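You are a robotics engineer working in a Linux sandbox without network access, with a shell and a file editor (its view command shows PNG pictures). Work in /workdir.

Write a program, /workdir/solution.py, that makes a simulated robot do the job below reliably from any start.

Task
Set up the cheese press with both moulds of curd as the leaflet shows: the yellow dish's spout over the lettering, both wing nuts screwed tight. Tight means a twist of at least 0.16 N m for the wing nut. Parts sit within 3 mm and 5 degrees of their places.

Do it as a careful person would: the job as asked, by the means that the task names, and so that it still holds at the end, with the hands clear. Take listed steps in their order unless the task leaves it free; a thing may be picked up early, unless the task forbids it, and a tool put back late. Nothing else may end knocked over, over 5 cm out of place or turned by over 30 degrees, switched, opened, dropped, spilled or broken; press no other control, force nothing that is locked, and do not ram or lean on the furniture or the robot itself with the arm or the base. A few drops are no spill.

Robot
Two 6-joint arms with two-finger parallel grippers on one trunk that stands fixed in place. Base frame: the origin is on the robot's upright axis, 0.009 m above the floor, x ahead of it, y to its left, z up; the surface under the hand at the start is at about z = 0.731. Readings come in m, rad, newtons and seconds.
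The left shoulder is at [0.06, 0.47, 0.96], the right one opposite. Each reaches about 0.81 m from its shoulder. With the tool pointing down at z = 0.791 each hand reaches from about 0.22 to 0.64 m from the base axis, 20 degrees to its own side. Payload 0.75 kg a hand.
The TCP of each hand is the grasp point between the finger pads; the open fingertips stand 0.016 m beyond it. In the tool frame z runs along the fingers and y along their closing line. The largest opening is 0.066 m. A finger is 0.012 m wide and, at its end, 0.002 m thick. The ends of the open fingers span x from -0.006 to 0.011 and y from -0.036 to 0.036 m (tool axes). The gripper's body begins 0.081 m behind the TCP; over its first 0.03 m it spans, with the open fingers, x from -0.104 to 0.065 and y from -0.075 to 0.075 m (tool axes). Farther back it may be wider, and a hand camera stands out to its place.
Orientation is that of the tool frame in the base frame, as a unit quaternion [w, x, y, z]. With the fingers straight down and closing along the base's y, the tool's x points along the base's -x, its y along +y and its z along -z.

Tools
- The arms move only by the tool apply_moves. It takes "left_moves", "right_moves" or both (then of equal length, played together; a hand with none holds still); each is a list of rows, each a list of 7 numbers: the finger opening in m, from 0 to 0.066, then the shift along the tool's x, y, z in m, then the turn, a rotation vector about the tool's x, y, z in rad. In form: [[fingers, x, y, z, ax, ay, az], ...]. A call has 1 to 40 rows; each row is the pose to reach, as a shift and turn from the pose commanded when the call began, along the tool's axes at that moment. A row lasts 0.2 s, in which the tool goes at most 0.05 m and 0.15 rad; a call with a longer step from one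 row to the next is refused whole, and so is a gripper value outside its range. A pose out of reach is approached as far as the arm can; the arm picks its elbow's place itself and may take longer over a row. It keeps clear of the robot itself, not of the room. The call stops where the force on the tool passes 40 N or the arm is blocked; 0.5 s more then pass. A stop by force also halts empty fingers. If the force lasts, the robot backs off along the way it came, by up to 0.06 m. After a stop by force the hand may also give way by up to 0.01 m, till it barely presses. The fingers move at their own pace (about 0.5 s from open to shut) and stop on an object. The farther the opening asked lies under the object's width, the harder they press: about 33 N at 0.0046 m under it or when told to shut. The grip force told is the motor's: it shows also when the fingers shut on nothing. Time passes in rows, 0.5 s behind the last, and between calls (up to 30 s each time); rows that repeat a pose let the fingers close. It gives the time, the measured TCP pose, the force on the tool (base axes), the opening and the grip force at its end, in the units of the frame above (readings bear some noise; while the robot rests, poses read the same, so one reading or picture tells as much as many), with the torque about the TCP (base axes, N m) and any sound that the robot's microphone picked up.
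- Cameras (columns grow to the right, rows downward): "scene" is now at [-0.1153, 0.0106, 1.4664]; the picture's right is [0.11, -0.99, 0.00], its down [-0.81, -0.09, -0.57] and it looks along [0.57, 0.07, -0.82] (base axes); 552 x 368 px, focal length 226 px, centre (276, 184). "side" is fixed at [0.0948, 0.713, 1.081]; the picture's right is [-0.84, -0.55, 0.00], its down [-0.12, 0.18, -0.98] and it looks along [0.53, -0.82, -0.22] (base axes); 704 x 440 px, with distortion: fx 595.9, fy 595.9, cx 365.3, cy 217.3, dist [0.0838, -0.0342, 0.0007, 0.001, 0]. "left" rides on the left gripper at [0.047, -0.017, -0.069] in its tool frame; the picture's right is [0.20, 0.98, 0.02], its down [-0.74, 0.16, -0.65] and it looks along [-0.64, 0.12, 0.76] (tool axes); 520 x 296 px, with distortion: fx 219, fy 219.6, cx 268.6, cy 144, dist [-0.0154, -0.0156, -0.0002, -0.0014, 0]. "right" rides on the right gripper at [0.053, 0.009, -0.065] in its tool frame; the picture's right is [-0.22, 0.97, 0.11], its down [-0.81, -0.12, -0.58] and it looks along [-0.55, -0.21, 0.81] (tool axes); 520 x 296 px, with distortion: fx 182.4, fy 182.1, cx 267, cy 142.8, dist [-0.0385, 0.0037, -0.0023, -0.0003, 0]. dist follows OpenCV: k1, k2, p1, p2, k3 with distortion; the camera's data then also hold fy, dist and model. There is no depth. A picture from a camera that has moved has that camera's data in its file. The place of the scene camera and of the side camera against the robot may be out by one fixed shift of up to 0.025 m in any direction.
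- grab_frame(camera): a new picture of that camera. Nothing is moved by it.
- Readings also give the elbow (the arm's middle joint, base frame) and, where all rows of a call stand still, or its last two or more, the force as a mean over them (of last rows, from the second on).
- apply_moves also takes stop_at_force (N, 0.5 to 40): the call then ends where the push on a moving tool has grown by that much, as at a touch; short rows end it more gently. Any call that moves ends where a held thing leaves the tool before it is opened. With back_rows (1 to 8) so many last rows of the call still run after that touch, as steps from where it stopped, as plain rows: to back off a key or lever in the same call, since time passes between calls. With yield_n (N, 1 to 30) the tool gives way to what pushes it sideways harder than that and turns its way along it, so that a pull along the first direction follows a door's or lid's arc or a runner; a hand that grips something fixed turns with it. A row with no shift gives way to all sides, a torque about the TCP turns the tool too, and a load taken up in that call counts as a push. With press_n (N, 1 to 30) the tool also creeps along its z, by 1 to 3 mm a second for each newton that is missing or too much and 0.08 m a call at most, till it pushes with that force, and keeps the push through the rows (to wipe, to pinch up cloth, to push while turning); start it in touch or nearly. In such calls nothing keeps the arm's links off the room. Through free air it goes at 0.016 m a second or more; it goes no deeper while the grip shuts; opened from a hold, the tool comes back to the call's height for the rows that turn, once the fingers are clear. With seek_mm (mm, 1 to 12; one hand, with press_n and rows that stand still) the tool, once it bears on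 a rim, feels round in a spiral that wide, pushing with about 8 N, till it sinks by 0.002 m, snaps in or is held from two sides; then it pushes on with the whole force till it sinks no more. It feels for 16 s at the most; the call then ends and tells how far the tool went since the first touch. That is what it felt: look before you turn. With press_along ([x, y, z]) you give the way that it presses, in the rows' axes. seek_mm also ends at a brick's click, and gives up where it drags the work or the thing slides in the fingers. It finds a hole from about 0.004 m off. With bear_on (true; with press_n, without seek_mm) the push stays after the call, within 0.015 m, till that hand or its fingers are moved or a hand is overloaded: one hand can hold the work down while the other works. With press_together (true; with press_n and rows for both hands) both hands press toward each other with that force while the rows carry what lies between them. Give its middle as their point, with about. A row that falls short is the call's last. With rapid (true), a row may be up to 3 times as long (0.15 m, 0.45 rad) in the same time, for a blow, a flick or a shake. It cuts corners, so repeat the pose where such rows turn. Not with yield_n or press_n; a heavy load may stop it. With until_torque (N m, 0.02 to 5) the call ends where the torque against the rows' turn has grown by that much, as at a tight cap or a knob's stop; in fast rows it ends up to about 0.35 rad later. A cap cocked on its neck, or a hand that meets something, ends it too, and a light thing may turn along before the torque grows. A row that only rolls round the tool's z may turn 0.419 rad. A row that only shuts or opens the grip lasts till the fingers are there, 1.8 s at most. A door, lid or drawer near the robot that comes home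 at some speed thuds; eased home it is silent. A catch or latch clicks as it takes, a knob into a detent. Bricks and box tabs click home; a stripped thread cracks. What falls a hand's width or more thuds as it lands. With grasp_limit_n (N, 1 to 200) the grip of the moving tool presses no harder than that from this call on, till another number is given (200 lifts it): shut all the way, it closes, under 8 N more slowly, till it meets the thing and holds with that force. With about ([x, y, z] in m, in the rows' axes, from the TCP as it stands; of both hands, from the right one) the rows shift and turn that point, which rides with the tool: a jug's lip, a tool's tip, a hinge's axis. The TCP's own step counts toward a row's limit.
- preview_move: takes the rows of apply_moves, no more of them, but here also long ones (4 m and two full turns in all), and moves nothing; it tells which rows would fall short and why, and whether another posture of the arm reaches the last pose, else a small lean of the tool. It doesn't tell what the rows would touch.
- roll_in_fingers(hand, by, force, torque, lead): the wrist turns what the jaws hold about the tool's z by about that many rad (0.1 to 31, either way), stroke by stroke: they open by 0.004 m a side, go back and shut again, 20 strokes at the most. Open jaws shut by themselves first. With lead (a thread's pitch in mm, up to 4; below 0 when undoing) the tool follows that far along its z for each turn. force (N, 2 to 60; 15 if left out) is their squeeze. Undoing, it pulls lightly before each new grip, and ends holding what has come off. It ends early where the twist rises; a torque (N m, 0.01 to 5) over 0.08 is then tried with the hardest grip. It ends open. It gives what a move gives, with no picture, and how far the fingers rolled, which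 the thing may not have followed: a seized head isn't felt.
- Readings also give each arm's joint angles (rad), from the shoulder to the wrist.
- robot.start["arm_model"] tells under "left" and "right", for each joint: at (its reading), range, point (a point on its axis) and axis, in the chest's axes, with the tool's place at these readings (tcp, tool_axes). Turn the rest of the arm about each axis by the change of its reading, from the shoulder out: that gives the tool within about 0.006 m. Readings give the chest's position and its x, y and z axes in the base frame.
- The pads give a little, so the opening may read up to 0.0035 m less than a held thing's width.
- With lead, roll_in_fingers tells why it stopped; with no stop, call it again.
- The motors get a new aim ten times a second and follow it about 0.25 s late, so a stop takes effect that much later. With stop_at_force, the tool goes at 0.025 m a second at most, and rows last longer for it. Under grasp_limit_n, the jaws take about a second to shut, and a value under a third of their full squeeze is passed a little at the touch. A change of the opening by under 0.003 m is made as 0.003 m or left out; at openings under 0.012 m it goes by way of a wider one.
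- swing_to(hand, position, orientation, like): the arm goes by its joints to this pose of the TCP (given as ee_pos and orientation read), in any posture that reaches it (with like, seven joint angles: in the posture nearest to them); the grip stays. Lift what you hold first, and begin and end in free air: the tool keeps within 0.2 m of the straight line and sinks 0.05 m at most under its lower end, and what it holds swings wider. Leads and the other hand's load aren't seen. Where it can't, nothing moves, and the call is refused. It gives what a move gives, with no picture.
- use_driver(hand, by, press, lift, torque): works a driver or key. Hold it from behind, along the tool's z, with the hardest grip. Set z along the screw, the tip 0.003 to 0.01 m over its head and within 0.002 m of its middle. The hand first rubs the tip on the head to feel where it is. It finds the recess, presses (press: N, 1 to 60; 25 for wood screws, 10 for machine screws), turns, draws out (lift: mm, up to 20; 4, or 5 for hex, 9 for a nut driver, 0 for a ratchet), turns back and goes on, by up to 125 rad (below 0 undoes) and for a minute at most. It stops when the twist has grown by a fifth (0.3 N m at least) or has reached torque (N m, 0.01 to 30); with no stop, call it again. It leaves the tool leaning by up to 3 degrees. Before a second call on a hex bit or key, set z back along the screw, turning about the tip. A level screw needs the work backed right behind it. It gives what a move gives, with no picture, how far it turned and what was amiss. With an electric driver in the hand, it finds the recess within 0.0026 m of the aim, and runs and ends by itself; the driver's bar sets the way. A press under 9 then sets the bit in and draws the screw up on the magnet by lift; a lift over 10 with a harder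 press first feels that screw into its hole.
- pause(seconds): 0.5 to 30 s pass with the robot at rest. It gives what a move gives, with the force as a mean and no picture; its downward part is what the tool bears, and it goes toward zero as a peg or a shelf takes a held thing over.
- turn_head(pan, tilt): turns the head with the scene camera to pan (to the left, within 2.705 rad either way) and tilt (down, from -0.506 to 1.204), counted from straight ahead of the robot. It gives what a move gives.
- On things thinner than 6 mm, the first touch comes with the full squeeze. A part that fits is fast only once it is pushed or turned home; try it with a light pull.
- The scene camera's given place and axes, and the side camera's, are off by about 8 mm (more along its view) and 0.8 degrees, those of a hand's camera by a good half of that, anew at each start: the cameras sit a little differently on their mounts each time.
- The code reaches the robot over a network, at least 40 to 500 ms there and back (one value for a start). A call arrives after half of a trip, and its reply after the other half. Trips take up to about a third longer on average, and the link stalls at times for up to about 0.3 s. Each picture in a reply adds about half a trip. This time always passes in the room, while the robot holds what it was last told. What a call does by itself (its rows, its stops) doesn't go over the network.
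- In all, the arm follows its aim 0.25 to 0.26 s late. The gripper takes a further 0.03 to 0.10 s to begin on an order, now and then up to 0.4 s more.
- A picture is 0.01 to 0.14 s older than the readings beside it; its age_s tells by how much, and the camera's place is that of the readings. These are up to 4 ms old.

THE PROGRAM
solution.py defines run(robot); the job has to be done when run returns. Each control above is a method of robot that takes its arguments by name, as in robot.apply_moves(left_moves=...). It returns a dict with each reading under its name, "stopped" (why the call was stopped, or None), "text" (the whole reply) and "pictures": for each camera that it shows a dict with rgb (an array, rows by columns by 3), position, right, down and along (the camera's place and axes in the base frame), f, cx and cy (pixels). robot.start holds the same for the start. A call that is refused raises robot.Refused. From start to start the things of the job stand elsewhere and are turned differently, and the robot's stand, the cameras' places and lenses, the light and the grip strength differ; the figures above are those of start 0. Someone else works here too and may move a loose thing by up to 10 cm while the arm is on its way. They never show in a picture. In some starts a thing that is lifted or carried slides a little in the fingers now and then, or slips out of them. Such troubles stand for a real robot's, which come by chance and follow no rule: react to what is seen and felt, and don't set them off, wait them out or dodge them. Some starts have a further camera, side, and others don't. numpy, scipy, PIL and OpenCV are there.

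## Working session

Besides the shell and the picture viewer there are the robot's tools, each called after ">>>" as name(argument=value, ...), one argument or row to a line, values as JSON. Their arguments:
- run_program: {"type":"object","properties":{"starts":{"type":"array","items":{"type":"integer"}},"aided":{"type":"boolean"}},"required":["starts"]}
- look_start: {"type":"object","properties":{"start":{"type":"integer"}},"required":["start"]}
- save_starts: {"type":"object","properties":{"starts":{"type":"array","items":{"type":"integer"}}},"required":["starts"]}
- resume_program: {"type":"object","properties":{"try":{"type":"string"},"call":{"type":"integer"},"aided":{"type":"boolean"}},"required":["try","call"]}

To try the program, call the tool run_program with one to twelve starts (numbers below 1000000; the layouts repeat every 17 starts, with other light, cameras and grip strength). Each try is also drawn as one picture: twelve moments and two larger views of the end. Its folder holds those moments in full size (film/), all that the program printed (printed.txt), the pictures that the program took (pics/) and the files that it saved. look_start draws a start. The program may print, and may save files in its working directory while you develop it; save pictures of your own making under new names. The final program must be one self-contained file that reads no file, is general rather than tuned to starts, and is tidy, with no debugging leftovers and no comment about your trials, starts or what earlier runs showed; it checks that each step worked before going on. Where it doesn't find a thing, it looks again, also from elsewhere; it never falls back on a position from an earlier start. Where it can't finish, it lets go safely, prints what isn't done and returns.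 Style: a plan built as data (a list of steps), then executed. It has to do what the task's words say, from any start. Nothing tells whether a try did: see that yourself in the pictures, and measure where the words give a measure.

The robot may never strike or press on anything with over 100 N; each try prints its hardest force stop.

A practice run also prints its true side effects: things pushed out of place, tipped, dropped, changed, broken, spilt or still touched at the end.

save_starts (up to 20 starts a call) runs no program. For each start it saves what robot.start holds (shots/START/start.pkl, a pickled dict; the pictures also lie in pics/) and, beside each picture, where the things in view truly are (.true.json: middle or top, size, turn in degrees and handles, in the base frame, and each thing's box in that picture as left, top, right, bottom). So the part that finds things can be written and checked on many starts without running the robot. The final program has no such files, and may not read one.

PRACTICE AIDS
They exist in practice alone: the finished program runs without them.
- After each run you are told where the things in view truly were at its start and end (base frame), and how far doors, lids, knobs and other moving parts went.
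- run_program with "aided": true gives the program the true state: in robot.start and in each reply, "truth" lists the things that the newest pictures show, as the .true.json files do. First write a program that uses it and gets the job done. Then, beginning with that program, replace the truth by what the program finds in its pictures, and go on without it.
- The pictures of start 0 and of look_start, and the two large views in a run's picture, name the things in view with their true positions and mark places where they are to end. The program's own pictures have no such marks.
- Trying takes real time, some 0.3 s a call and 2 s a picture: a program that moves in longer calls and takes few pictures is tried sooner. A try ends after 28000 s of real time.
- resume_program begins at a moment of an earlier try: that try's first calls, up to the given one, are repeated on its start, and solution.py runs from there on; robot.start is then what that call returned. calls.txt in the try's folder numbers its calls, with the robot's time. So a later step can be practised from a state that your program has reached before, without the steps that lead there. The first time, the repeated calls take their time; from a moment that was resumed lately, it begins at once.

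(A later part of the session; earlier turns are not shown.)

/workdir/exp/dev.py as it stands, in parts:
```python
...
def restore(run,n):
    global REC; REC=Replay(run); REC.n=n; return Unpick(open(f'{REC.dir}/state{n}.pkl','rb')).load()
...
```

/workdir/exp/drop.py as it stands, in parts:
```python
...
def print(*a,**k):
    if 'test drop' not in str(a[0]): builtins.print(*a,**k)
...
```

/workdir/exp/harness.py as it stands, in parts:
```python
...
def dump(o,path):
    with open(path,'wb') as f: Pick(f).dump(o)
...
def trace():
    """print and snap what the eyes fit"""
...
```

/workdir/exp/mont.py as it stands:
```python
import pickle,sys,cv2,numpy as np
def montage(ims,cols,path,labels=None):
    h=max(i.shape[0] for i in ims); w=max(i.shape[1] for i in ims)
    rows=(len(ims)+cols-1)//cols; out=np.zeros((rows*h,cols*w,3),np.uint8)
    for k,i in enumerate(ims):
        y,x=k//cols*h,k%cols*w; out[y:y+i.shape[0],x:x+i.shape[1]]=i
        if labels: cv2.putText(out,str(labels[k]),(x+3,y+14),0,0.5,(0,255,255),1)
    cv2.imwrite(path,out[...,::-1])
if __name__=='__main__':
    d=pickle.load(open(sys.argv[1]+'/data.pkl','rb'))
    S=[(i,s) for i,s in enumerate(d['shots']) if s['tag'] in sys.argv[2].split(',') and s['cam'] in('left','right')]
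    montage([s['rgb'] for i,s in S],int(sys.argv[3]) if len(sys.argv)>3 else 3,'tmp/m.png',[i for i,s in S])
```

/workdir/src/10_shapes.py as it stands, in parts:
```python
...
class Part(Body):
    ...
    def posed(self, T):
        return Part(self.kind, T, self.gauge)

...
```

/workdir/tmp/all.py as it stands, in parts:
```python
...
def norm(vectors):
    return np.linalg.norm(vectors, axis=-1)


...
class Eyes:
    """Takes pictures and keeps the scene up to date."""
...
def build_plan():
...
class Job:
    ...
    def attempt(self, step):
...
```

>>> run_program(
  starts=[46,47,48,49,50,51,52,53,54,55,56,57],
  aided=true,
)

```text
start 46: the program ran to its end; ended at 2065 s after 1111 calls; force stops 0; side effects: none; picture: runs/035_start46/film.png
truly, at the start (base frame, m): whey dish middle [0.392, 0.23, 0.755], turned 178.0 degrees; filled curd mould middle [0.642, 0.235, 0.778], turned 70.0 degrees; wooden follower middle [0.427, -0.362, 0.768], turned -41.0 degrees; filled curd mould middle [0.516, 0.302, 0.778], turned -140.0 degrees; wooden follower middle [0.388, -0.225, 0.768], turned -165.0 degrees; press beam middle [0.617, -0.076, 0.753], turned 99.0 degrees; wing nut middle [0.64, -0.245, 0.755], turned -58.0 degrees; wing nut middle [0.509, -0.4, 0.755], turned -154.0 degrees; cheese press base middle [0.48, -0.054, 0.83], turned -90.0 degrees; press parts board middle [0.52, -0.054, 0.741], turned -90.0 degrees
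truly, at the end (base frame, m): whey dish middle [0.466, -0.052, 0.79], turned -90.0 degrees; filled curd mould middle [0.481, -0.094, 0.818], turned -159.0 degrees; wooden follower middle [0.287, 0.001, 0.756], turned 124.0 degrees; filled curd mould middle [0.481, -0.011, 0.818], turned 138.0 degrees; wooden follower middle [0.481, -0.011, 0.858], turned -97.0 degrees; press beam middle [0.618, -0.075, 0.753], turned 99.0 degrees; wing nut middle [0.64, -0.245, 0.755], turned -58.0 degrees; wing nut middle [0.509, -0.4, 0.755], turned -154.0 degrees
Could not stand the right mould in the dish: the mould sits too awkwardly in the fingers.
Could not stand the right mould in the dish: the mould sits too awkwardly in the fingers.
Could not put a follower on the right curd: the follower does not go in.
Could not put a follower on the right curd: the follower does not go in.
Could not put a follower on the right curd: the follower does not go in.
Could not put a follower on the right curd: the follower does not go in.
Could not put a follower on the right curd: the follower does not go in.
Could not put a follower on the right curd: the follower does not go in.
Could not put a follower on the right curd: the right arm was stopped: stopped in row 7 (right hand): the held thing left the tool; the commanded pose is now the measured one.
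Could not put a follower on the right curd: the follower does not go in.
Could not put a follower on the right curd: the follower does not go in.
Could not put a follower on the right curd: the right arm was stopped: stopped in row 7 (right hand): the held thing left the tool; the commanded pose is now the measured one.
Could not put a follower on the right curd: the follower does not go in.
Could not put a follower on the right curd: the follower does not go in.
undone ['put a follower on the right curd']

start 47: the program ran to its end; ended at 1560 s after 672 calls; force stops 0; side effects: none; picture: runs/035_start47/film.png
truly, at the start (base frame, m): whey dish middle [0.388, 0.114, 0.764], turned -149.0 degrees; filled curd mould middle [0.441, -0.329, 0.789], turned -147.0 degrees; wooden follower middle [0.651, 0.1, 0.779], turned -21.0 degrees; filled curd mould middle [0.5, -0.495, 0.789], turned 154.0 degrees; wooden follower middle [0.555, 0.127, 0.779], turned 46.0 degrees; press beam middle [0.619, -0.122, 0.764], turned 90.0 degrees; wing nut middle [0.533, -0.321, 0.766], turned 23.0 degrees; wing nut middle [0.597, -0.509, 0.766], turned -63.0 degrees; cheese press base middle [0.507, -0.134, 0.841], turned -92.0 degrees; press parts board middle [0.547, -0.136, 0.752], turned -92.0 degrees; oak tile frame middle [0.362, -0.128, 0.661], turned -92.0 degrees; teal square tile middle [0.317, 0.088, 0.659], turned -175.0 degrees; tile parts board middle [0.402, -0.129, 0.651], turned -92.0 degrees
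truly, at the end (base frame, m): whey dish middle [0.483, -0.133, 0.801], turned -92.0 degrees; filled curd mould middle [0.499, -0.092, 0.829], turned 123.0 degrees; wooden follower middle [0.496, -0.175, 0.868], turned 51.0 degrees; filled curd mould middle [0.496, -0.175, 0.829], turned -87.0 degrees; wooden follower middle [0.499, -0.092, 0.868], turned 163.0 degrees; press beam middle [0.499, -0.132, 0.903], turned 89.0 degrees; wing nut middle [0.502, -0.026, 0.926], turned 54.0 degrees; wing nut middle [0.495, -0.241, 0.926], turned -134.0 degrees
Could not stand the left mould in the dish: out of the right arm's reach.
Could not stand the left mould in the dish: the mould is no longer where it was.
Could not put a follower on the left curd: out of the left arm's reach.
undone []

start 48: the program ran to its end; ended at 1643 s after 703 calls; force stops 0; side effects: none; picture: runs/035_start48/film.png
truly, at the start (base frame, m): whey dish middle [0.397, 0.149, 0.754], turned -13.0 degrees; filled curd mould middle [0.547, 0.264, 0.777], turned -149.0 degrees; wooden follower middle [0.475, -0.329, 0.767], turned -59.0 degrees; filled curd mould middle [0.386, -0.521, 0.777], turned -166.0 degrees; wooden follower middle [0.67, 0.205, 0.767], turned 118.0 degrees; press beam middle [0.635, -0.134, 0.752], turned 93.0 degrees; wing nut middle [0.634, -0.33, 0.754], turned 60.0 degrees; wing nut middle [0.56, -0.529, 0.754], turned 178.0 degrees; cheese press base middle [0.488, -0.158, 0.829], turned -89.0 degrees; press parts board middle [0.527, -0.157, 0.74], turned -89.0 degrees; leaflet middle [0.807, -0.174, 0.863], turned -88.0 degrees
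truly, at the end (base frame, m): whey dish middle [0.465, -0.155, 0.789], turned -89.0 degrees; filled curd mould middle [0.479, -0.113, 0.817], turned 162.0 degrees; wooden follower middle [0.479, -0.196, 0.856], turned -33.0 degrees; filled curd mould middle [0.48, -0.196, 0.817], turned -58.0 degrees; wooden follower middle [0.478, -0.113, 0.856], turned 34.0 degrees; press beam middle [0.478, -0.154, 0.891], turned 91.0 degrees; wing nut middle [0.477, -0.048, 0.913], turned -105.0 degrees; wing nut middle [0.482, -0.262, 0.913], turned 90.0 degrees
Could not stand the left mould in the dish: out of the left arm's reach.
Could not stand the left mould in the dish: the mould sits too awkwardly in the fingers.
Could not stand the left mould in the dish: the mould sits too awkwardly in the fingers.
Could not stand the left mould in the dish: the mould sits too awkwardly in the fingers.
Could not stand the right mould in the dish: the mould sits too awkwardly in the fingers.
Could not stand the right mould in the dish: the mould is no longer where it was.
undone []

start 49: the program ran to its end; ended at 1838 s after 896 calls; force stops 0; side effects: none; picture: runs/035_start49/film.png
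truly, at the start (base frame, m): whey dish middle [0.422, 0.298, 0.758], turned 163.0 degrees; filled curd mould middle [0.595, 0.223, 0.781], turned -180.0 degrees; wooden follower middle [0.471, -0.219, 0.771], turned -20.0 degrees; filled curd mould middle [0.457, -0.38, 0.781], turned -83.0 degrees; wooden follower middle [0.708, 0.323, 0.767], turned -12.0 degrees; press beam middle [0.652, -0.169, 0.756], turned -86.0 degrees; wing nut middle [0.547, -0.224, 0.758], turned -119.0 degrees; wing nut middle [0.611, -0.293, 0.758], turned 75.0 degrees; cheese press base middle [0.498, 0.002, 0.833], turned -91.0 degrees; press parts board middle [0.538, 0.001, 0.744], turned -91.0 degrees; oak tile frame middle [0.355, 0.005, 0.652], turned -91.0 degrees; tile parts board middle [0.393, 0.004, 0.643], turned -91.0 degrees
truly, at the end (base frame, m): whey dish middle [0.485, 0.001, 0.793], turned -91.0 degrees; filled curd mould middle [0.5, 0.042, 0.821], turned 99.0 degrees; wooden follower middle [0.471, -0.219, 0.771], turned -20.0 degrees; filled curd mould middle [0.499, -0.041, 0.821], turned 8.0 degrees; wooden follower middle [0.471, 0.171, 0.766], turned -159.0 degrees; press beam middle [0.652, -0.169, 0.756], turned -86.0 degrees; wing nut middle [0.547, -0.224, 0.758], turned -119.0 degrees; wing nut middle [0.611, -0.293, 0.758], turned 75.0 degrees
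Could not stand the left mould in the dish: the mould sits too awkwardly in the fingers.
Could not stand the left mould in the dish: the mould sits too awkwardly in the fingers.
Could not stand the left mould in the dish: the mould sits too awkwardly in the fingers.
Could not stand the right mould in the dish: the mould sits too awkwardly in the fingers.
Could not stand the right mould in the dish: the mould is no longer where it was.
Could not stand the right mould in the dish: out of the right arm's reach.
Could not stand the right mould in the dish: the mould is no longer where it was.
Could not put a follower on the left curd: the follower does not go in.
Could not put a follower on the left curd: the follower does not go in.
Could not put a follower on the left curd: the follower does not go in.
Could not put a follower on the left curd: the follower does not go in.
Could not put a follower on the left curd: the follower does not sit right.
Could not put a follower on the left curd: the follower is no longer where it was.
Could not put a follower on the left curd: the follower does not sit right.
Could not put a follower on the left curd: the follower is no longer where it was.
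Could not put a follower on the left curd: the follower does not sit right.
Could not put a follower on the left curd: the follower is no longer where it was.
Could not put a follower on the left curd: the follower does not sit right.
Could not put a follower on the left curd: the follower is no longer where it was.
undone ['put a follower on the left curd']

start 50: the program ran to its end; ended at 1282 s after 607 calls; force stops 0; side effects: none; picture: runs/035_start50/film.png
truly, at the start (base frame, m): whey dish middle [0.422, 0.25, 0.757], turned -96.0 degrees; filled curd mould middle [0.38, -0.269, 0.774], turned 62.0 degrees; wooden follower middle [0.569, 0.222, 0.77], turned -10.0 degrees; filled curd mould middle [0.382, -0.388, 0.774], turned -150.0 degrees; wooden follower middle [0.588, 0.3, 0.77], turned -5.0 degrees; press beam middle [0.63, -0.151, 0.755], turned 75.0 degrees; wing nut middle [0.521, -0.256, 0.757], turned -146.0 degrees; wing nut middle [0.539, -0.351, 0.757], turned 77.0 degrees; cheese press base middle [0.499, -0.073, 0.83], turned -87.0 degrees; press parts board middle [0.538, -0.071, 0.744], turned -87.0 degrees; oak tile frame middle [0.355, -0.08, 0.653], turned -87.0 degrees; tile parts board middle [0.393, -0.078, 0.643], turned -87.0 degrees
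truly, at the end (base frame, m): whey dish middle [0.485, -0.074, 0.791], turned -88.0 degrees; filled curd mould middle [0.498, -0.033, 0.819], turned -52.0 degrees; wooden follower middle [0.501, -0.114, 0.857], turned 12.0 degrees; filled curd mould middle [0.501, -0.114, 0.819], turned 76.0 degrees; wooden follower middle [0.499, -0.034, 0.857], turned -29.0 degrees; press beam middle [0.5, -0.075, 0.891], turned 92.0 degrees; wing nut middle [0.495, 0.031, 0.913], turned -74.0 degrees; wing nut middle [0.503, -0.179, 0.913], turned -147.0 degrees
Could not put the dish on the base, spout over the lettering: the dish does not sit right.
undone []

start 51: the program ran to its end; ended at 1559 s after 730 calls; force stops 0; side effects: none; picture: runs/035_start51/film.png
truly, at the start (base frame, m): whey dish middle [0.437, 0.109, 0.752], turned -144.0 degrees; filled curd mould middle [0.558, -0.497, 0.776], turned -4.0 degrees; wooden follower middle [0.721, 0.275, 0.767], turned 86.0 degrees; filled curd mould middle [0.621, 0.184, 0.776], turned 15.0 degrees; wooden follower middle [0.47, -0.366, 0.767], turned -145.0 degrees; press beam middle [0.696, -0.257, 0.752], turned 104.0 degrees; wing nut middle [0.58, -0.372, 0.754], turned 117.0 degrees; wing nut middle [0.632, -0.436, 0.754], turned -148.0 degrees; cheese press base middle [0.559, -0.155, 0.827], turned -90.0 degrees; press parts board middle [0.598, -0.156, 0.741], turned -90.0 degrees
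truly, at the end (base frame, m): whey dish middle [0.551, -0.129, 0.788], turned -99.0 degrees; filled curd mould middle [0.558, -0.172, 0.815], turned -45.0 degrees; wooden follower middle [0.571, -0.091, 0.854], turned -119.0 degrees; filled curd mould middle [0.571, -0.091, 0.815], turned -103.0 degrees; wooden follower middle [0.557, -0.171, 0.854], turned -54.0 degrees; press beam middle [0.563, -0.131, 0.887], turned 81.0 degrees; wing nut middle [0.581, -0.029, 0.909], turned -19.0 degrees; wing nut middle [0.548, -0.234, 0.909], turned 28.0 degrees
Could not stand the left mould in the dish: the mould is no longer where it was.
Could not screw the left wing nut tight: lost sight of the nut.
undone []

start 52: the program ran to its end; ended at 1036 s after 417 calls; force stops 0; side effects: none; picture: runs/035_start52/film.png
truly, at the start (base frame, m): whey dish middle [0.443, 0.151, 0.757], turned 159.0 degrees; filled curd mould middle [0.4, -0.263, 0.78], turned 143.0 degrees; wooden follower middle [0.354, -0.031, 0.765], turned -84.0 degrees; filled curd mould middle [0.451, -0.475, 0.78], turned -6.0 degrees; wooden follower middle [0.687, 0.246, 0.765], turned -74.0 degrees; press beam middle [0.599, -0.167, 0.755], turned 76.0 degrees; wing nut middle [0.528, -0.309, 0.757], turned 167.0 degrees; wing nut middle [0.653, -0.374, 0.757], turned -33.0 degrees; cheese press base middle [0.481, -0.084, 0.831], turned -90.0 degrees; press parts board middle [0.52, -0.084, 0.743], turned -90.0 degrees; leaflet middle [0.791, -0.098, 0.866], turned -87.0 degrees
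truly, at the end (base frame, m): whey dish middle [0.466, -0.085, 0.792], turned -90.0 degrees; filled curd mould middle [0.478, -0.042, 0.822], turned -73.0 degrees; wooden follower middle [0.354, -0.031, 0.765], turned -84.0 degrees; filled curd mould middle [0.463, -0.499, 0.78], turned 17.0 degrees; wooden follower middle [0.687, 0.245, 0.765], turned -74.0 degrees; press beam middle [0.599, -0.167, 0.755], turned 76.0 degrees; wing nut middle [0.528, -0.309, 0.757], turned 167.0 degrees; wing nut middle [0.653, -0.374, 0.757], turned -33.0 degrees
Could not put the dish on the base, spout over the lettering: the dish is no longer where it was.
Could not stand the left mould in the dish: out of the right arm's reach.
Could not stand the left mould in the dish: the mould sits too awkwardly in the fingers.
Could not stand the left mould in the dish: out of the right arm's reach.
Could not stand the left mould in the dish: the mould sits too awkwardly in the fingers.
Could not stand the left mould in the dish: the mould sits too awkwardly in the fingers.
Could not stand the left mould in the dish: the right arm was stopped: stopped in row 7 (right hand): the held thing left the tool; the commanded pose is now the measured one.
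Could not stand the left mould in the dish: the mould sits too awkwardly in the fingers.
Could not stand the left mould in the dish: the mould sits too awkwardly in the fingers.
Could not stand the left mould in the dish: the mould sits too awkwardly in the fingers.
Could not stand the left mould in the dish: the mould sits too awkwardly in the fingers.
Could not stand the left mould in the dish: the mould does not sit right.
Could not stand the left mould in the dish: the mould is no longer where it was.
undone ['stand the left mould in the dish']

start 53: the program ran to its end; ended at 1527 s after 672 calls; force stops 0; side effects: none; picture: runs/035_start53/film.png
truly, at the start (base frame, m): whey dish middle [0.521, 0.155, 0.758], turned -55.0 degrees; filled curd mould middle [0.69, 0.063, 0.78], turned 107.0 degrees; wooden follower middle [0.41, -0.018, 0.77], turned -100.0 degrees; filled curd mould middle [0.333, -0.543, 0.776], turned -87.0 degrees; wooden follower middle [0.399, -0.435, 0.77], turned -21.0 degrees; press beam middle [0.658, -0.172, 0.756], turned -98.0 degrees; wing nut middle [0.499, -0.43, 0.758], turned 151.0 degrees; wing nut middle [0.578, -0.618, 0.758], turned -38.0 degrees; cheese press base middle [0.493, -0.21, 0.829], turned -97.0 degrees; press parts board middle [0.531, -0.214, 0.745], turned -97.0 degrees; oak tile frame middle [0.348, -0.193, 0.654], turned -97.0 degrees; tile parts board middle [0.386, -0.198, 0.644], turned -97.0 degrees
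truly, at the end (base frame, m): whey dish middle [0.475, -0.208, 0.791], turned -94.0 degrees; filled curd mould middle [0.492, -0.168, 0.818], turned -83.0 degrees; wooden follower middle [0.491, -0.168, 0.856], turned 99.0 degrees; filled curd mould middle [0.485, -0.249, 0.818], turned -45.0 degrees; wooden follower middle [0.485, -0.249, 0.856], turned 125.0 degrees; press beam middle [0.488, -0.209, 0.889], turned -94.0 degrees; wing nut middle [0.496, -0.107, 0.91], turned 53.0 degrees; wing nut middle [0.481, -0.311, 0.91], turned 69.0 degrees
Could not stand the left mould in the dish: the mould sits too awkwardly in the fingers.
Could not stand the left mould in the dish: the mould sits too awkwardly in the fingers.
Could not stand the right mould in the dish: the right arm was stopped: stopped in row 5 (right hand): the held thing left the tool; the commanded pose is now the measured one.
undone []

start 54: the program ran to its end; ended at 2794 s after 1397 calls; force stops 0; side effects: none; picture: runs/035_start54/film.png
truly, at the start (base frame, m): whey dish middle [0.357, 0.319, 0.765], turned -50.0 degrees; filled curd mould middle [0.524, -0.333, 0.787], turned -51.0 degrees; wooden follower middle [0.479, -0.21, 0.777], turned -52.0 degrees; filled curd mould middle [0.572, 0.43, 0.787], turned -51.0 degrees; wooden follower middle [0.484, 0.418, 0.777], turned -70.0 degrees; press beam middle [0.611, 0.025, 0.763], turned 110.0 degrees; wing nut middle [0.649, -0.158, 0.765], turned 106.0 degrees; wing nut middle [0.636, -0.303, 0.765], turned 155.0 degrees; cheese press base middle [0.483, 0.023, 0.836], turned -84.0 degrees; press parts board middle [0.521, 0.026, 0.752], turned -84.0 degrees; oak tile frame middle [0.338, 0.008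, 0.661], turned -84.0 degrees; tile parts board middle [0.377, 0.012, 0.651], turned -84.0 degrees
truly, at the end (base frame, m): whey dish middle [0.463, 0.016, 0.798], turned -89.0 degrees; filled curd mould middle [0.477, -0.023, 0.825], turned -40.0 degrees; wooden follower middle [0.48, -0.21, 0.777], turned -52.0 degrees; filled curd mould middle [0.476, 0.056, 0.825], turned 94.0 degrees; wooden follower middle [0.564, -0.274, 0.782], turned -90.0 degrees; press beam middle [0.612, 0.024, 0.763], turned 110.0 degrees; wing nut middle [0.65, -0.158, 0.765], turned 106.0 degrees; wing nut middle [0.636, -0.303, 0.765], turned 155.0 degrees
Could not stand the left mould in the dish: the mould sits too awkwardly in the fingers.
Could not stand the left mould in the dish: the mould is no longer where it was.
Could not stand the left mould in the dish: the mould sits too awkwardly in the fingers.
Could not stand the right mould in the dish: out of the right arm's reach.
Could not stand the right mould in the dish: the mould sits too awkwardly in the fingers.
Could not stand the right mould in the dish: the mould sits too awkwardly in the fingers.
Could not stand the right mould in the dish: the mould does not sit right.
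Could not stand the right mould in the dish: the mould sits too awkwardly in the fingers.
Could not put a follower on the left curd: the follower does not go in.
Could not put a follower on the left curd: the follower does not go in.
Could not put a follower on the left curd: the follower does not go in.
Could not put a follower on the left curd: the follower does not go in.
Could not put a follower on the left curd: the follower does not go in.
Could not put a follower on the left curd: the follower does not go in.
Could not put a follower on the left curd: the follower does not go in.
Could not put a follower on the left curd: the follower does not go in.
Could not put a follower on the left curd: the follower does not go in.
Could not put a follower on the left curd: the follower does not go in.
Could not put a follower on the left curd: the follower does not go in.
Could not put a follower on the left curd: the follower does not go in.
undone ['put a follower on the left curd']

start 55: the program ran to its end; ended at 2019 s after 775 calls; force stops 0; side effects: none; picture: runs/035_start55/film.png
truly, at the start (base frame, m): whey dish middle [0.473, 0.12, 0.762], turned 29.0 degrees; filled curd mould middle [0.366, -0.188, 0.777], turned 133.0 degrees; wooden follower middle [0.629, 0.084, 0.774], turned 93.0 degrees; filled curd mould middle [0.442, -0.45, 0.783], turned 160.0 degrees; wooden follower middle [0.629, 0.246, 0.774], turned 21.0 degrees; press beam middle [0.648, -0.141, 0.76], turned 92.0 degrees; wing nut middle [0.61, -0.361, 0.762], turned -74.0 degrees; wing nut middle [0.546, -0.512, 0.762], turned -116.0 degrees; cheese press base middle [0.501, -0.146, 0.832], turned -95.0 degrees; press parts board middle [0.538,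 -0.149, 0.749], turned -95.0 degrees
truly, at the end (base frame, m): whey dish middle [0.478, -0.149, 0.795], turned -90.0 degrees; filled curd mould middle [0.492, -0.11, 0.821], turned 9.0 degrees; wooden follower middle [0.492, -0.189, 0.858], turned -133.0 degrees; filled curd mould middle [0.491, -0.189, 0.821], turned -86.0 degrees; wooden follower middle [0.492, -0.109, 0.858], turned 62.0 degrees; press beam middle [0.49, -0.149, 0.891], turned 90.0 degrees; wing nut middle [0.492, -0.049, 0.912], turned 114.0 degrees; wing nut middle [0.491, -0.25, 0.912], turned 81.0 degrees
Could not stand the left mould in the dish: the mould sits too awkwardly in the fingers.
Could not stand the left mould in the dish: the mould sits too awkwardly in the fingers.
Could not stand the left mould in the dish: the mould is no longer where it was.
Could not stand the right mould in the dish: the mould sits too awkwardly in the fingers.
Could not stand the right mould in the dish: the mould sits too awkwardly in the fingers.
Could not screw the left wing nut tight: lost sight of the nut.
undone []

start 56: the program ran to its end; ended at 2361 s after 1369 calls; force stops 0; side effects: none; picture: runs/035_start56/film.png
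truly, at the start (base frame, m): whey dish middle [0.459, 0.217, 0.772], turned 126.0 degrees; filled curd mould middle [0.429, -0.279, 0.794], turned 43.0 degrees; wooden follower middle [0.529, -0.506, 0.784], turned -51.0 degrees; filled curd mould middle [0.591, 0.133, 0.794], turned 97.0 degrees; wooden follower middle [0.642, 0.262, 0.784], turned 49.0 degrees; press beam middle [0.634, -0.078, 0.77], turned 94.0 degrees; wing nut middle [0.568, -0.282, 0.772], turned 127.0 degrees; wing nut middle [0.557, -0.341, 0.772], turned 176.0 degrees; cheese press base middle [0.509, -0.098, 0.843], turned -90.0 degrees; press parts board middle [0.547, -0.098, 0.759], turned -90.0 degrees; oak tile frame middle [0.363, -0.099, 0.668], turned -90.0 degrees
truly, at the end (base frame, m): whey dish middle [0.483, -0.101, 0.805], turned -82.0 degrees; filled curd mould middle [0.502, -0.138, 0.832], turned 69.0 degrees; wooden follower middle [0.529, -0.507, 0.784], turned -51.0 degrees; filled curd mould middle [0.491, -0.06, 0.832], turned -20.0 degrees; wooden follower middle [0.465, -0.315, 0.784], turned 31.0 degrees; press beam middle [0.634, -0.079, 0.77], turned 94.0 degrees; wing nut middle [0.569, -0.282, 0.772], turned 127.0 degrees; wing nut middle [0.557, -0.342, 0.772], turned 176.0 degrees
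Could not stand the left mould in the dish: the mould does not go in.
Could not stand the left mould in the dish: the mould sits too awkwardly in the fingers.
Could not stand the right mould in the dish: the mould sits too awkwardly in the fingers.
Could not stand the right mould in the dish: the mould is no longer where it was.
Could not put a follower on the left curd: the follower does not go in.
Could not put a follower on the left curd: the follower does not go in.
Could not put a follower on the left curd: the follower does not go in.
Could not put a follower on the left curd: the follower does not go in.
Could not put a follower on the left curd: the follower does not go in.
Could not put a follower on the left curd: the follower does not go in.
Could not put a follower on the left curd: the follower does not go in.
Could not put a follower on the left curd: the follower does not go in.
Could not put a follower on the left curd: the follower does not go in.
Could not put a follower on the left curd: the follower does not go in.
Could not put a follower on the left curd: the follower does not go in.
Could not put a follower on the left curd: the follower does not go in.
undone ['put a follower on the left curd']

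start 57: the program ran to its end; ended at 1544 s after 703 calls; force stops 0; side effects: none; picture: runs/035_start57/film.png
truly, at the start (base frame, m): whey dish middle [0.446, 0.293, 0.763], turned -67.0 degrees; filled curd mould middle [0.467, -0.259, 0.785], turned 34.0 degrees; wooden follower middle [0.437, 0.079, 0.775], turned -167.0 degrees; filled curd mould middle [0.482, -0.488, 0.785], turned 145.0 degrees; wooden follower middle [0.649, 0.253, 0.775], turned -148.0 degrees; press beam middle [0.658, -0.099, 0.761], turned 87.0 degrees; wing nut middle [0.61, -0.302, 0.763], turned 16.0 degrees; wing nut middle [0.544, -0.374, 0.763], turned -35.0 degrees; cheese press base middle [0.512, -0.085, 0.834], turned -90.0 degrees; press parts board middle [0.55, -0.085, 0.75], turned -90.0 degrees; oak tile frame middle [0.366, -0.085, 0.659], turned -90.0 degrees; tile parts board middle [0.405, -0.085, 0.649], turned -90.0 degrees
truly, at the end (base frame, m): whey dish middle [0.528, -0.082, 0.796], turned -109.0 degrees; filled curd mould middle [0.555, -0.049, 0.822], turned -112.0 degrees; wooden follower middle [0.529, -0.123, 0.86], turned -144.0 degrees; filled curd mould middle [0.528, -0.123, 0.822], turned 165.0 degrees; wooden follower middle [0.555, -0.049, 0.86], turned 159.0 degrees; press beam middle [0.542, -0.087, 0.893], turned 71.0 degrees; wing nut middle [0.573, 0.01, 0.914], turned 117.0 degrees; wing nut middle [0.508, -0.183, 0.922], turned -108.0 degrees
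Could not stand the left mould in the dish: out of the right arm's reach.
Could not stand the left mould in the dish: the mould is no longer where it was.
Could not screw the left wing nut tight: out of the left arm's reach.
Could not screw the left wing nut tight: no arm can turn the nut.
Could not screw the left wing nut tight: no arm can turn the nut.
Could not screw the left wing nut tight: no arm can turn the nut.
Could not screw the left wing nut tight: no arm can turn the nut.
Could not screw the left wing nut tight: no arm can turn the nut.
Could not screw the left wing nut tight: no arm can turn the nut.
Could not screw the left wing nut tight: no arm can turn the nut.
Could not screw the left wing nut tight: no arm can turn the nut.
Could not screw the left wing nut tight: no arm can turn the nut.
Could not screw the left wing nut tight: no arm can turn the nut.
Could not screw the left wing nut tight: no arm can turn the nut.
undone ['screw the left wing nut tight']
```

```bash
cd /workdir && grep -n "flipped" src/* && grep -h "locate mould" runs/035_start*/trace.txt | grep pad | awk '{for(i=1;i<=NF;i++) if($i=="tilt") t=$(i+1); split(t,a,"/"); k=(a[1]>120?"est-flipped":"est-up") "/" (a[2]>120?"true-flipped":"true-up"); n[k]++; s[k]=s[k]" "$4} END{for(k in n) print k,n[k],substr(s[k],1,420)}'; echo; grep -h "locate mould" runs/032_start*/trace.txt | grep pad | awk '{printf "%s ",$4}'
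```

```text
src/10_shapes.py:247:    def flipped(self, axis):
src/35_swarm.py:106:        return self.refined(parts + [part.posed(part.flipped(axis))
src/60_handling.py:122:            guesses.append(part.flipped(part.T[:3, 0]))
src/62_searching.py:110:                found.T = found.flipped(found.T[:3, 0])
est-up/true-flipped 7  0.72 0.79 0.74 0.71 0.75 0.67 0.64
est-up/true-up 105  0.67 0.77 0.88 0.85 0.82 0.79 0.72 0.87 0.67 0.76 0.77 0.58 0.75 0.8 0.82 0.72 0.71 0.75 0.83 0.7 0.68 0.87 0.76 0.81 0.76 0.75 0.89 0.85 0.76 0.79 0.79 0.81 0.8 0.79 0.86 0.75 0.76 0.77 0.7 0.81 0.78 0.73 0.78 0.76 0.71 0.67 0.87 0.72 0.7 0.72 0.72 0.78 0.68 0.75 0.66 0.75 0.71 0.86 0.77 0.71 0.77 0.72 0.79 0.65 0.74 0.65 0.76 0.83 0.78 0.86 0.78 0.82 0.84 0.85 0.66 0.62 0.8 0.79 0.76 0.79 0.69 0.8 0.72 0.7 0.72 0.
est-flipped/true-flipped 2  0.79 0.75
est-flipped/true-up 26  0.78 0.71 0.74 0.72 0.75 0.76 0.76 0.73 0.67 0.65 0.78 0.71 0.75 0.92 0.75 0.63 0.77 0.7 0.66 0.71 0.67 0.63 0.92 0.76 0.76 0.69

0.8 0.8 0.73 0.77 0.74 0.48 0.87 0.68 0.77 0.74 0.62 0.63 0.63 0.75 0.78 0.6 0.7 0.75 0.62 0.69 0.79 0.75 0.66 0.68 0.75 0.66 0.76 0.8 0.67 0.84 
```

```bash
cd /workdir && awk '/screw the left/{f=1} f' runs/035_start57/trace.txt | grep -E "turn|gap|SETBACK" | cut -c1-120 | head -50
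```

```text
394 gap 10.7 [0.511, 0.016, 0.922] rel 136
397 turn left lean -45 w 47.6 by 47 False
400 gap 10.8 [0.511, 0.017, 0.922] rel 89
403 turn left lean -45 w 3.1 by 92 False
406 gap 10.3 [0.511, 0.017, 0.922] rel 177
409 turn left lean -45 w 47.6 by 87 False
412 gap 9.9 [0.512, 0.016, 0.921] rel 89
415 turn left lean -45 w 3.1 by 92 False
418 gap 9.7 [0.512, 0.016, 0.921] rel 178
421 turn left lean -45 w 47.6 by 88 False
424 gap 9.8 [0.512, 0.016, 0.921] rel 90
428 turn left lean -45 w 3.1 by 92 False
431 gap 9.4 [0.513, 0.016, 0.92] rel 179
434 turn left lean -45 w 47.6 by 88 False
437 gap 8.9 [0.513, 0.016, 0.92] rel 91
440 turn left lean -45 w 3.1 by 94 False
443 gap 8.1 [0.513, 0.016, 0.92] rel 178
446 turn left lean -45 w 47.6 by 88 False
449 gap 8.4 [0.513, 0.016, 0.92] rel 90
452 turn left lean -45 w 3.1 by 93 False
455 gap 7.6 [0.514, 0.016, 0.919] rel 179
458 turn left lean -45 w 47.6 by 89 False
461 gap 7.4 [0.514, 0.015, 0.919] rel 90
464 turn left lean -45 w 3.1 by 93 False
467 gap 7.1 [0.513, 0.016, 0.919] rel 178
471 turn left lean -45 w 47.6 by 88 False
474 gap 6.8 [0.513, 0.016, 0.918] rel 91
477 turn left lean -45 w 3.1 by 93 False
480 gap 5.9 [0.513, 0.016, 0.918] rel 0
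483 turn left lean -45 w 47.6 by 90 False
486 gap 5.8 [0.514, 0.015, 0.918] rel 89
489 turn left lean -45 w 2.7 by 92 False
492 gap 6.1 [0.513, 0.015, 0.918] rel 178
495 turn left lean -45 w 47.6 by 88 False
498 gap 5.7 [0.513, 0.015, 0.917] rel 90
501 turn left lean -45 w 3.1 by 93 False
504 gap 5.2 [0.513, 0.015, 0.917] rel 179
508 turn left lean -45 w 47.6 by 89 False
511 gap 5.0 [0.513, 0.015, 0.917] rel 90
514 turn left lean -45 w 3.1 by 93 False
517 gap 4.1 [0.513, 0.015, 0.916] rel 178
520 turn left lean -45 w 47.6 by 89 False
523 gap 4.7 [0.513, 0.015, 0.916] rel 89
526 turn left lean -45 w 3.1 by 92 False
529 gap 3.7 [0.513, 0.015, 0.916] rel 0
532 turn left lean -45 w 47.6 by 90 False
535 gap 4.1 [0.513, 0.015, 0.915] rel 89
538 turn left lean -45 w 3.1 by 92 False
541 gap 3.2 [0.513, 0.015, 0.915] rel 179
544 turn left lean -45 w 47.6 by 90 False
```

```bash
cd /workdir && awk '/screw the left/{f=1} f' runs/035_start57/trace.txt | grep -E "turn|gap|SETBACK" | cut -c1-120 | sed -n 51,110p | paste - - ; cat exp/s20.py; ls exp
```

```text
547 gap 3.2 [0.513, 0.016, 0.915] rel 89	550 turn left lean -45 w 3.1 by 92 False
553 gap 2.6 [0.513, 0.016, 0.915] rel 178	556 turn left lean -45 w 47.6 by 88 False
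559 gap 2.8 [0.513, 0.015, 0.914] rel 90	562 turn left lean -45 w 3.1 by 94 False
565 gap 3.7 [0.53, 0.013, 0.914] rel 46	570 turn left lean -45 w 3.1 by 41 False
573 gap 2.2 [0.535, 0.013, 0.914] rel 46	578 turn left lean -45 w 3.1 by 3 True
581 gap 3.2 [0.535, 0.013, 0.914] rel 45	584 turn left lean -45 w 3.1 by 41 False
587 gap 2.3 [0.538, 0.013, 0.914] rel 45	591 turn left lean -45 w 3.1 by 41 False
594 gap 2.0 [0.542, 0.013, 0.914] rel 46	599 turn left lean -45 w 3.1 by 39 False
602 gap 2.3 [0.547, 0.012, 0.914] rel 45	608 turn left lean -45 w 3.1 by 5 True
611 gap 2.7 [0.547, 0.013, 0.914] rel 46	615 turn left lean -45 w 3.1 by 39 False
618 gap 1.8 [0.555, 0.01, 0.914] rel 46	623 turn left lean -45 w 3.1 by 10 True
626 gap 3.0 [0.555, 0.011, 0.914] rel 46	629 turn left lean -45 w 3.1 by 15 True
632 gap 3.3 [0.556, 0.011, 0.914] rel 46	635 turn left lean -45 w 3.1 by 33 False
638 gap 1.7 [0.56, 0.01, 0.914] rel 46	643 turn left lean -45 w 3.1 by 7 True
646 gap 3.0 [0.56, 0.011, 0.914] rel 46	649 turn left lean -45 w 3.1 by 31 False
652 gap 2.0 [0.562, 0.01, 0.914] rel 46	658 turn left lean -45 w 3.1 by 4 True
661 gap 2.9 [0.562, 0.011, 0.914] rel 46	665 turn left lean -45 w 3.1 by 31 False
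668 gap 1.7 [0.564, 0.011, 0.914] rel 46	674 turn left lean -45 w 3.1 by 9 True
677 gap 3.0 [0.564, 0.011, 0.914] rel 46	681 turn left lean -45 w 3.1 by 30 False
684 gap 1.7 [0.567, 0.011, 0.914] rel 46	689 turn left lean -45 w 3.1 by 7 True
692 gap 3.0 [0.568, 0.011, 0.914] rel 46	696 turn left lean -45 w 3.1 by 30 False
697 SETBACK Setback("out of the left arm's reach") ['tighten:2288', 'hover:2227', 'joints:1284']	699 SETBACK Setback('no arm can turn the nut') ['__init__:2192']
701 SETBACK Setback('no arm can turn the nut') ['__init__:2192']	703 SETBACK Setback('no arm can turn the nut') ['__init__:2192']
703 SETBACK Setback('no arm can turn the nut') ['__init__:2192']	703 SETBACK Setback('no arm can turn the nut') ['__init__:2192']
703 SETBACK Setback('no arm can turn the nut') ['__init__:2192']	703 SETBACK Setback('no arm can turn the nut') ['__init__:2192']
703 SETBACK Setback('no arm can turn the nut') ['__init__:2192']	703 SETBACK Setback('no arm can turn the nut') ['__init__:2192']
703 SETBACK Setback('no arm can turn the nut') ['__init__:2192']	703 SETBACK Setback('no arm can turn the nut') ['__init__:2192']
"""s20.py RUN...: replay the take_stock after each drop; keep what the searches got"""
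from dev import *
import dev,re
class Done(Exception): pass
F=globals().get('EdgeCloud') or Swarm; init=F.__init__
for run in sys.argv[1:]:
  tr=open(f'/workdir/runs/{run}/trace.txt').read().split('\n'); ns=[]
  for i,l in enumerate(tr):
    if 'test drop' in l or 'held thing' in l: ns+=[int(m.split()[0]) for m in tr[i:] if '####' in m][:1]
  for n0 in ns:
    J=restore(run,n0); count=0
    def stop(s,scene,views,kind,place,reach):
        global count; area=around(place,reach+.02)
        T=[t for n in range(n0,dev.REC.n+1) for t in dev.REC.tape[n].get('truth',[])][::-1]; V=[copy(v) for v in views]
        for v in V: v.__dict__.pop('field',None)
        dump((V,scene,T,kind,area),f'/workdir/tmp/se_{run}_{dev.REC.n:04d}.pkl'); count+=1
        if count==4: raise Done
        init(s,scene,views,kind,place,reach)
    F.__init__=stop
    try: J.searcher.take_stock(True)
    except Done: pass
    except Exception as e: print(run,n0,repr(e))
b1.py
b2.py
d1.py
dev.py
drop.py
e1.py
e10.py
e2.py
e3.py
e30.py
e4.py
e5.py
e6.py
e7.py
e8.py
e9.py
ed.py
f1.py
full.py
g1.py
g2.py
g3.py
g4.py
g5.py
harness.py
k1.py
k2.py
k3.py
lib0.py
mont.py
noscrew.py
p1.py
p2.py
p3.py
p4.py
p5.py
p6.py
p7.py
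p8.py
p9.py
s1.py
s10.py
s11.py
s12.py
s13.py
s14.py
s15.py
s16.py
s17.py
s18.py
s19.py
s19.sh
s2.py
s20.py
s3.py
s4.py
s5.py
s6.py
s7.py
s8.py
s9.py
t1.py
tr.sh
v.py
vis0.py
worlds.py
```

```bash
cd /workdir && cat > exp/n1.py <<'E'
"""n1.py RUN...: the last strokes of each nut"""
import sys,re,glob
for run in sorted(sum((glob.glob(f'/workdir/runs/{a}*') for a in sys.argv[1:]),[])):
    nuts=[];cur=None
    for l in open(run+'/trace.txt'):
        if '####' in l: cur=[] if 'screw' in l else None; nuts+=[cur] if cur is not None else []
        if cur is None: continue
        if m:=re.match(r'(\d+) turn (\w+) lean (\S+) w (\S+) by (\S+) (\w+)',l): cur.append([m[1],m[2][0],m[3],'T' if float(m[4])>20 else 'w',m[5]+('!' if m[6]=='True' else '')])
        if (m:=re.match(r'\d+ gap (\S+) (\[.*\] )?rel (\d+)',l)) and cur: cur[-1]+=[m[1],int(m[3]),eval(m[2] or '[0,0,0]')]
    for c in nuts:
        c=[s for s in c if len(s)>=8]
        if len(c)<2: continue
        o=[]
        for a,b in list(zip(c,c[1:]))[-6:]:
            o.append(f"{b[3]}{b[4]}>{(a[6]-b[6]+10)%180-10}/{round(1e3*((a[7][0]-b[7][0])**2+(a[7][1]-b[7][1])**2)**.5)}")
        print(run[-11:],c[-1][0],c[-1][1],c[-1][2],'n',len(c),'gap',c[-1][5],' '.join(o))
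E
python exp/n1.py 032 035; cat exp/dev.py
```

```text
032_start32 487 l -10 n 22 gap 3.3 T90>90/0 w91>90/0 T91>91/0 w90>89/0 T51!>51/0 T4!>3/0
032_start32 644 r -10 n 24 gap 4.4 w88>89/0 T91>91/0 w25!>25/0 w4!>5/0 w4!>5/1 w3!>0/1
032_start33 585 l -35 n 25 gap 2.2 T89>90/1 w91>90/0 T89>90/0 w89>87/1 T3!>-1/1 T5!>2/0
032_start33 677 r 0 n 14 gap 4.3 T180>0/1 T181>0/1 T180>0/2 T180>0/1 T99!>100/1 T3!>3/1
032_start34 583 r -45 n 33 gap 2.2 T93>93/0 w86>45/5 w38!>0/3 w36>0/3 w1!>0/1 w15!>1/1
032_start34 695 r 0 n 16 gap 3.2 T179>-1/0 T180>-1/2 T181>1/1 T178>-1/1 T111!>111/1 T3!>-1/1
032_start35 455 l -35 n 24 gap 2.0 T90>91/0 w91>91/0 T89>89/0 w91>91/0 T39!>38/0 T1!>-2/0
032_start35 543 r 0 n 13 gap 2.7 T181>1/1 T180>0/1 T180>1/0 T178>-2/0 T96!>96/0 T4!>3/1
032_start37 432 l -5 n 16 gap 3.8 T183>3/1 T180>1/0 T181>0/0 T151!>151/0 T3!>3/0 T11>0/0
032_start37 611 r -20 n 29 gap 3.3 w88>91/1 T90>88/1 w89>89/0 T92>92/0 w87>85/1 T9!>7/1
032_start37 635 r -15 n 2 gap 3.8 T2!>0/0
032_start38 524 r -35 n 29 gap 2.3 T92>92/1 w89>88/0 T93>93/1 w87>87/1 T62!>60/1 T4!>5/0
032_start38 645 r 0 n 18 gap 3.8 T180>-1/2 T180>-1/3 T181>1/1 T180>-5/0 T44!>44/0 T5!>5/0
032_start39 608 l -50 n 24 gap 0.8 T89>88/0 w92>92/0 T89>88/0 w92>92/0 T42!>41/0 T1!>0/0
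032_start39 697 r 0 n 13 gap 3.2 T179>-1/0 T180>0/0 T180>0/0 T180>0/0 T95!>94/0 T4!>6/0
035_start47 575 r -45 n 26 gap 3.0 T90>90/1 w89>89/0 T91>90/0 w30!>30/1 w3!>3/1 w1!>0/2
035_start47 667 r 0 n 14 gap 2.5 T180>0/0 T180>0/1 T180>0/1 T108!>107/1 T4!>3/0 T3!>1/1
035_start48 610 r -25 n 27 gap 5.6 T90>90/0 w90>14/1 w10!>-1/2 w8!>0/1 w22>0/0 w9!>1/2
035_start48 698 r 0 n 14 gap 3.5 T181>1/0 T179>0/0 T180>-3/0 T67!>68/0 T5!>2/0 T4!>0/0
035_start50 505 l -35 n 25 gap 2.6 T89>88/0 w91>91/0 T88>89/0 w79!>77/1 w1!>0/0 w1!>0/1
035_start50 601 r 0 n 14 gap 3.0 T179>-1/1 T180>0/0 T181>-1/0 T133!>133/1 T5!>3/0 T11!>0/0
035_start51 505 r -45 n 23 gap 2.6 T91>90/1 w89>89/0 T91>91/0 w89>90/0 T94>93/1 w86>87/0
035_start51 615 r -40 n 15 gap 1.7 T24>2/2 T4!>-1/1 T21>1/16 T15>2/13 T6!>0/2 T5!>0/1
035_start51 725 r 0 n 17 gap 3.7 T179>0/1 T180>0/1 T179>-3/0 T124!>124/0 T5!>3/6 T4!>4/0
035_start53 584 r -20 n 25 gap 6.4 T92>91/1 w24!>23/0 w29>9/1 w2!>0/1 w1!>0/2 w3!>0/1
035_start53 667 r 0 n 13 gap 2.9 T180>-2/0 T183>1/0 T181>1/0 T79!>74/1 T4!>4/1 T4!>1/0
035_start55 591 r -40 n 19 gap 4.1 T91>91/1 w89>89/0 T89>89/1 w91>92/2 T90>90/1 w89>89/0
035_start55 665 r -35 n 10 gap 0.8 w89>89/1 T91>91/1 w89>91/0 T64!>62/1 T3!>-2/1 T4!>2/0
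035_start55 770 r 0 n 17 gap 2.8 T180>1/0 T179>-1/1 T180>0/1 T74!>74/0 T4!>5/0 T4!>2/0
035_start57 689 l -45 n 45 gap 3.0 w31>0/2 w4!>0/1 w31>0/2 w9!>0/0 w30>0/3 w7!>0/1
"""offline helpers: load src into this namespace"""
import glob,pickle,time,sys,os
sys.path.insert(0,'/workdir/exp')
from mont import montage
exec(compile(''.join(open(f).read() for f in sorted(glob.glob('/workdir/src/*.py'))),'/workdir/tmp/all.py','exec'))
open('/workdir/tmp/all.py','w').write(''.join(open(f).read() for f in sorted(glob.glob('/workdir/src/*.py'))))
np.set_printoptions(precision=2,suppress=True,linewidth=170,legacy='1.25')
NAMES={'whey dish':'dish','filled curd mould':'mould','wooden follower':'follower','press beam':'beam','wing nut':'nut','cheese press base':'base','press parts board':'board'}
MID=dict(dish=(0,-14.75,12),mould=(0,0,35),follower=(0,0,25),beam=(0,0,10),nut=(0,0,12),base=(0,0,87),board=(0,0,-2))
def draw(view,parts,z=1,gam=0.8,mask=True):
    im=(255*(view.image/255)**gam).astype(np.uint8)
    if mask: im[view.clear==0]=im[view.clear==0]*0.7+(0,0,70)
    im=cv2.resize(im,None,fx=z,fy=z,interpolation=cv2.INTER_CUBIC)
    for p in parts:
        L,uv,t,w=view.outline(p,parts)
        for u,tt in zip(uv,t):
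            a=((u+.5)*z-.5)*16; cv2.line(im,tuple((a-tt*10).astype(int).tolist()),tuple((a+tt*10).astype(int).tolist()),(0,255,255),1,cv2.LINE_AA,4)
    return im
def stance_of(r,h,link):
    w,x,y,z=r[h+'_orientation']
    return Stance(link,np.delete(r[h+'_joint angles'],2)*link.signs,pose(Rotation.from_quat([x,y,z,w]).as_matrix(),r[h+'_ee_pos']),r[h+'_grip_width'])
def truth_parts(T):
    """T: list of truth dicts (may repeat) -> Parts"""
    out=[];seen=[]
    b=[t for t in T if t['name']=='press parts board']; g=Gauge(b[0]['size'][0]/.9 if b else .96)
    for t in T:
        if t['name'] not in NAMES: continue
        k=NAMES[t['name']]; c=np.array(t['centre'])
        if any(k==a and norm(c-d)<.01 for a,d in seen): continue
        seen.append((k,c)); R=rz(t['yaw']*DEG); p=Part(k,pose(R,c-R@np.array(MID[k])*MM*g.scale),g); p.t=t; out.append(p)
    return out
exec(open('/workdir/exp/harness.py').read().split('def draw')[0])
np.set_printoptions(precision=2)
class Replay:
    class Refused(Exception): pass
    def __init__(s,run):
        s.dir=glob.glob('/workdir/runs/'+run)[0]; f=open(s.dir+'/tape.pkl','rb'); s.tape={}
        while True:
            try: n,r=pickle.load(f); s.tape[n]=r
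            except EOFError: break
        s.n=s.n0=min(s.tape); s.start=s.tape[s.n]
        files=sorted((f for f in glob.glob(s.dir+'/pics/*.png') if not os.path.basename(f).startswith('000_')),key=lambda f:int(os.path.basename(f).split('_')[0]))
        shots=[n for n in sorted(s.tape) if n>s.n0 and s.tape[n]['pictures']]; s.files=dict(zip(shots,files[-len(shots):]))
    def reply(s,n):
        r=s.tape[n]
        return dict(r,pictures={c:dict(p,rgb=cv2.imread(s.files[n])[...,::-1]) for c,p in r['pictures'].items()}) if n in s.files else r
    def __getattr__(s,name):
        if name.startswith("__"): raise AttributeError(name)
        def f(**k): s.n+=1; return s.reply(s.n)
        return f
def restore(run,n):
    global REC; REC=Replay(run); REC.n=n; return Unpick(open(f'{REC.dir}/state{n}.pkl','rb')).load()
def views_at(H,ns):
    """hand views taken at these call numbers of the restored run"""
    E=getattr(H,'eyes',H); out=[]
    for n in ns:
        [E.machine.readings.update(REC.tape[k]) for k in sorted(REC.tape) if k<n]; REC.n=n-1; cam=list(REC.tape[n]['pictures'])[0]; E.machine.robot=REC
        out.append(E.view([a for a in E.arms if a.side==cam][0]))
    return out
```

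```bash
cd /workdir/exp && cat > m1.py <<'E'
"""replay mould attempts; keep each located mould with its view"""
from dev import *
import dev,io,contextlib
out=[]
old=Eyes.locate; oldv=Eyes.view; L=[]
def view(s,arm): v=oldv(s,arm); L.append(v); return v
Eyes.view=view
def loc(s,arm,part,*a,**k):
    r=old(s,arm,part,*a,**k)
    if part.kind=='mould':
        t=[t for t in dev.REC.tape[dev.REC.n].get('truth',[]) if 'mould' in t['name']]
        if t:
            t=min(t,key=lambda t:norm(t['centre']-part.middle)); v=copy(L[-1]); v.__dict__.pop('field',None); v.image=v.image.astype(np.uint8)
            if norm(t['centre']-part.middle)<.015: out.append((run,dev.REC.n,v,part.posed(part.T),[p.posed(p.T) for p in s.scene.parts if p is not part],t['tilt'],r,arm.load is not None))
    L.clear(); return r
Eyes.locate=loc
for run in sys.argv[2:]:
    for l in open(f'/workdir/runs/{run}/trace.txt'):
        if '####' in l and 'mould' in l:
            J=restore(run,int(l.split()[0])); step=[p for p in build_plan() if p.words in l][0]
            try:
                with contextlib.redirect_stdout(io.StringIO()): J.attempt(step)
            except Exception as e: print(run,l.split()[0],repr(e)[:80])
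dump(out,'/workdir/tmp/moulds%s.pkl'%sys.argv[1]); print(len(out))
E
(timeout 560 python m1.py a 035_start46 035_start49 035_start56 035_start50 035_start53 > ../tmp/m1a.txt 2>&1 &) ; timeout 560 python m1.py b 035_start52 035_start54 035_start48 035_start55; cat ../tmp/m1a.txt; cd ..; for f in runs/03[25]*/trace.txt; do awk '/#### +screw/{f=1} f&&/ gap /{printf "%s ",$3; f=0}' $f; done
```

```text
154
105
9.0 11.0 10.7 9.8 10.3 10.6 7.9 8.8 12.9 13.0 3.7 11.7 10.6 8.7 9.9 8.9 10.6 11.2 10.0 9.8 10.3 11.8 5.0 11.6 10.1 8.3 11.1 5.1 10.6 10.7 
```

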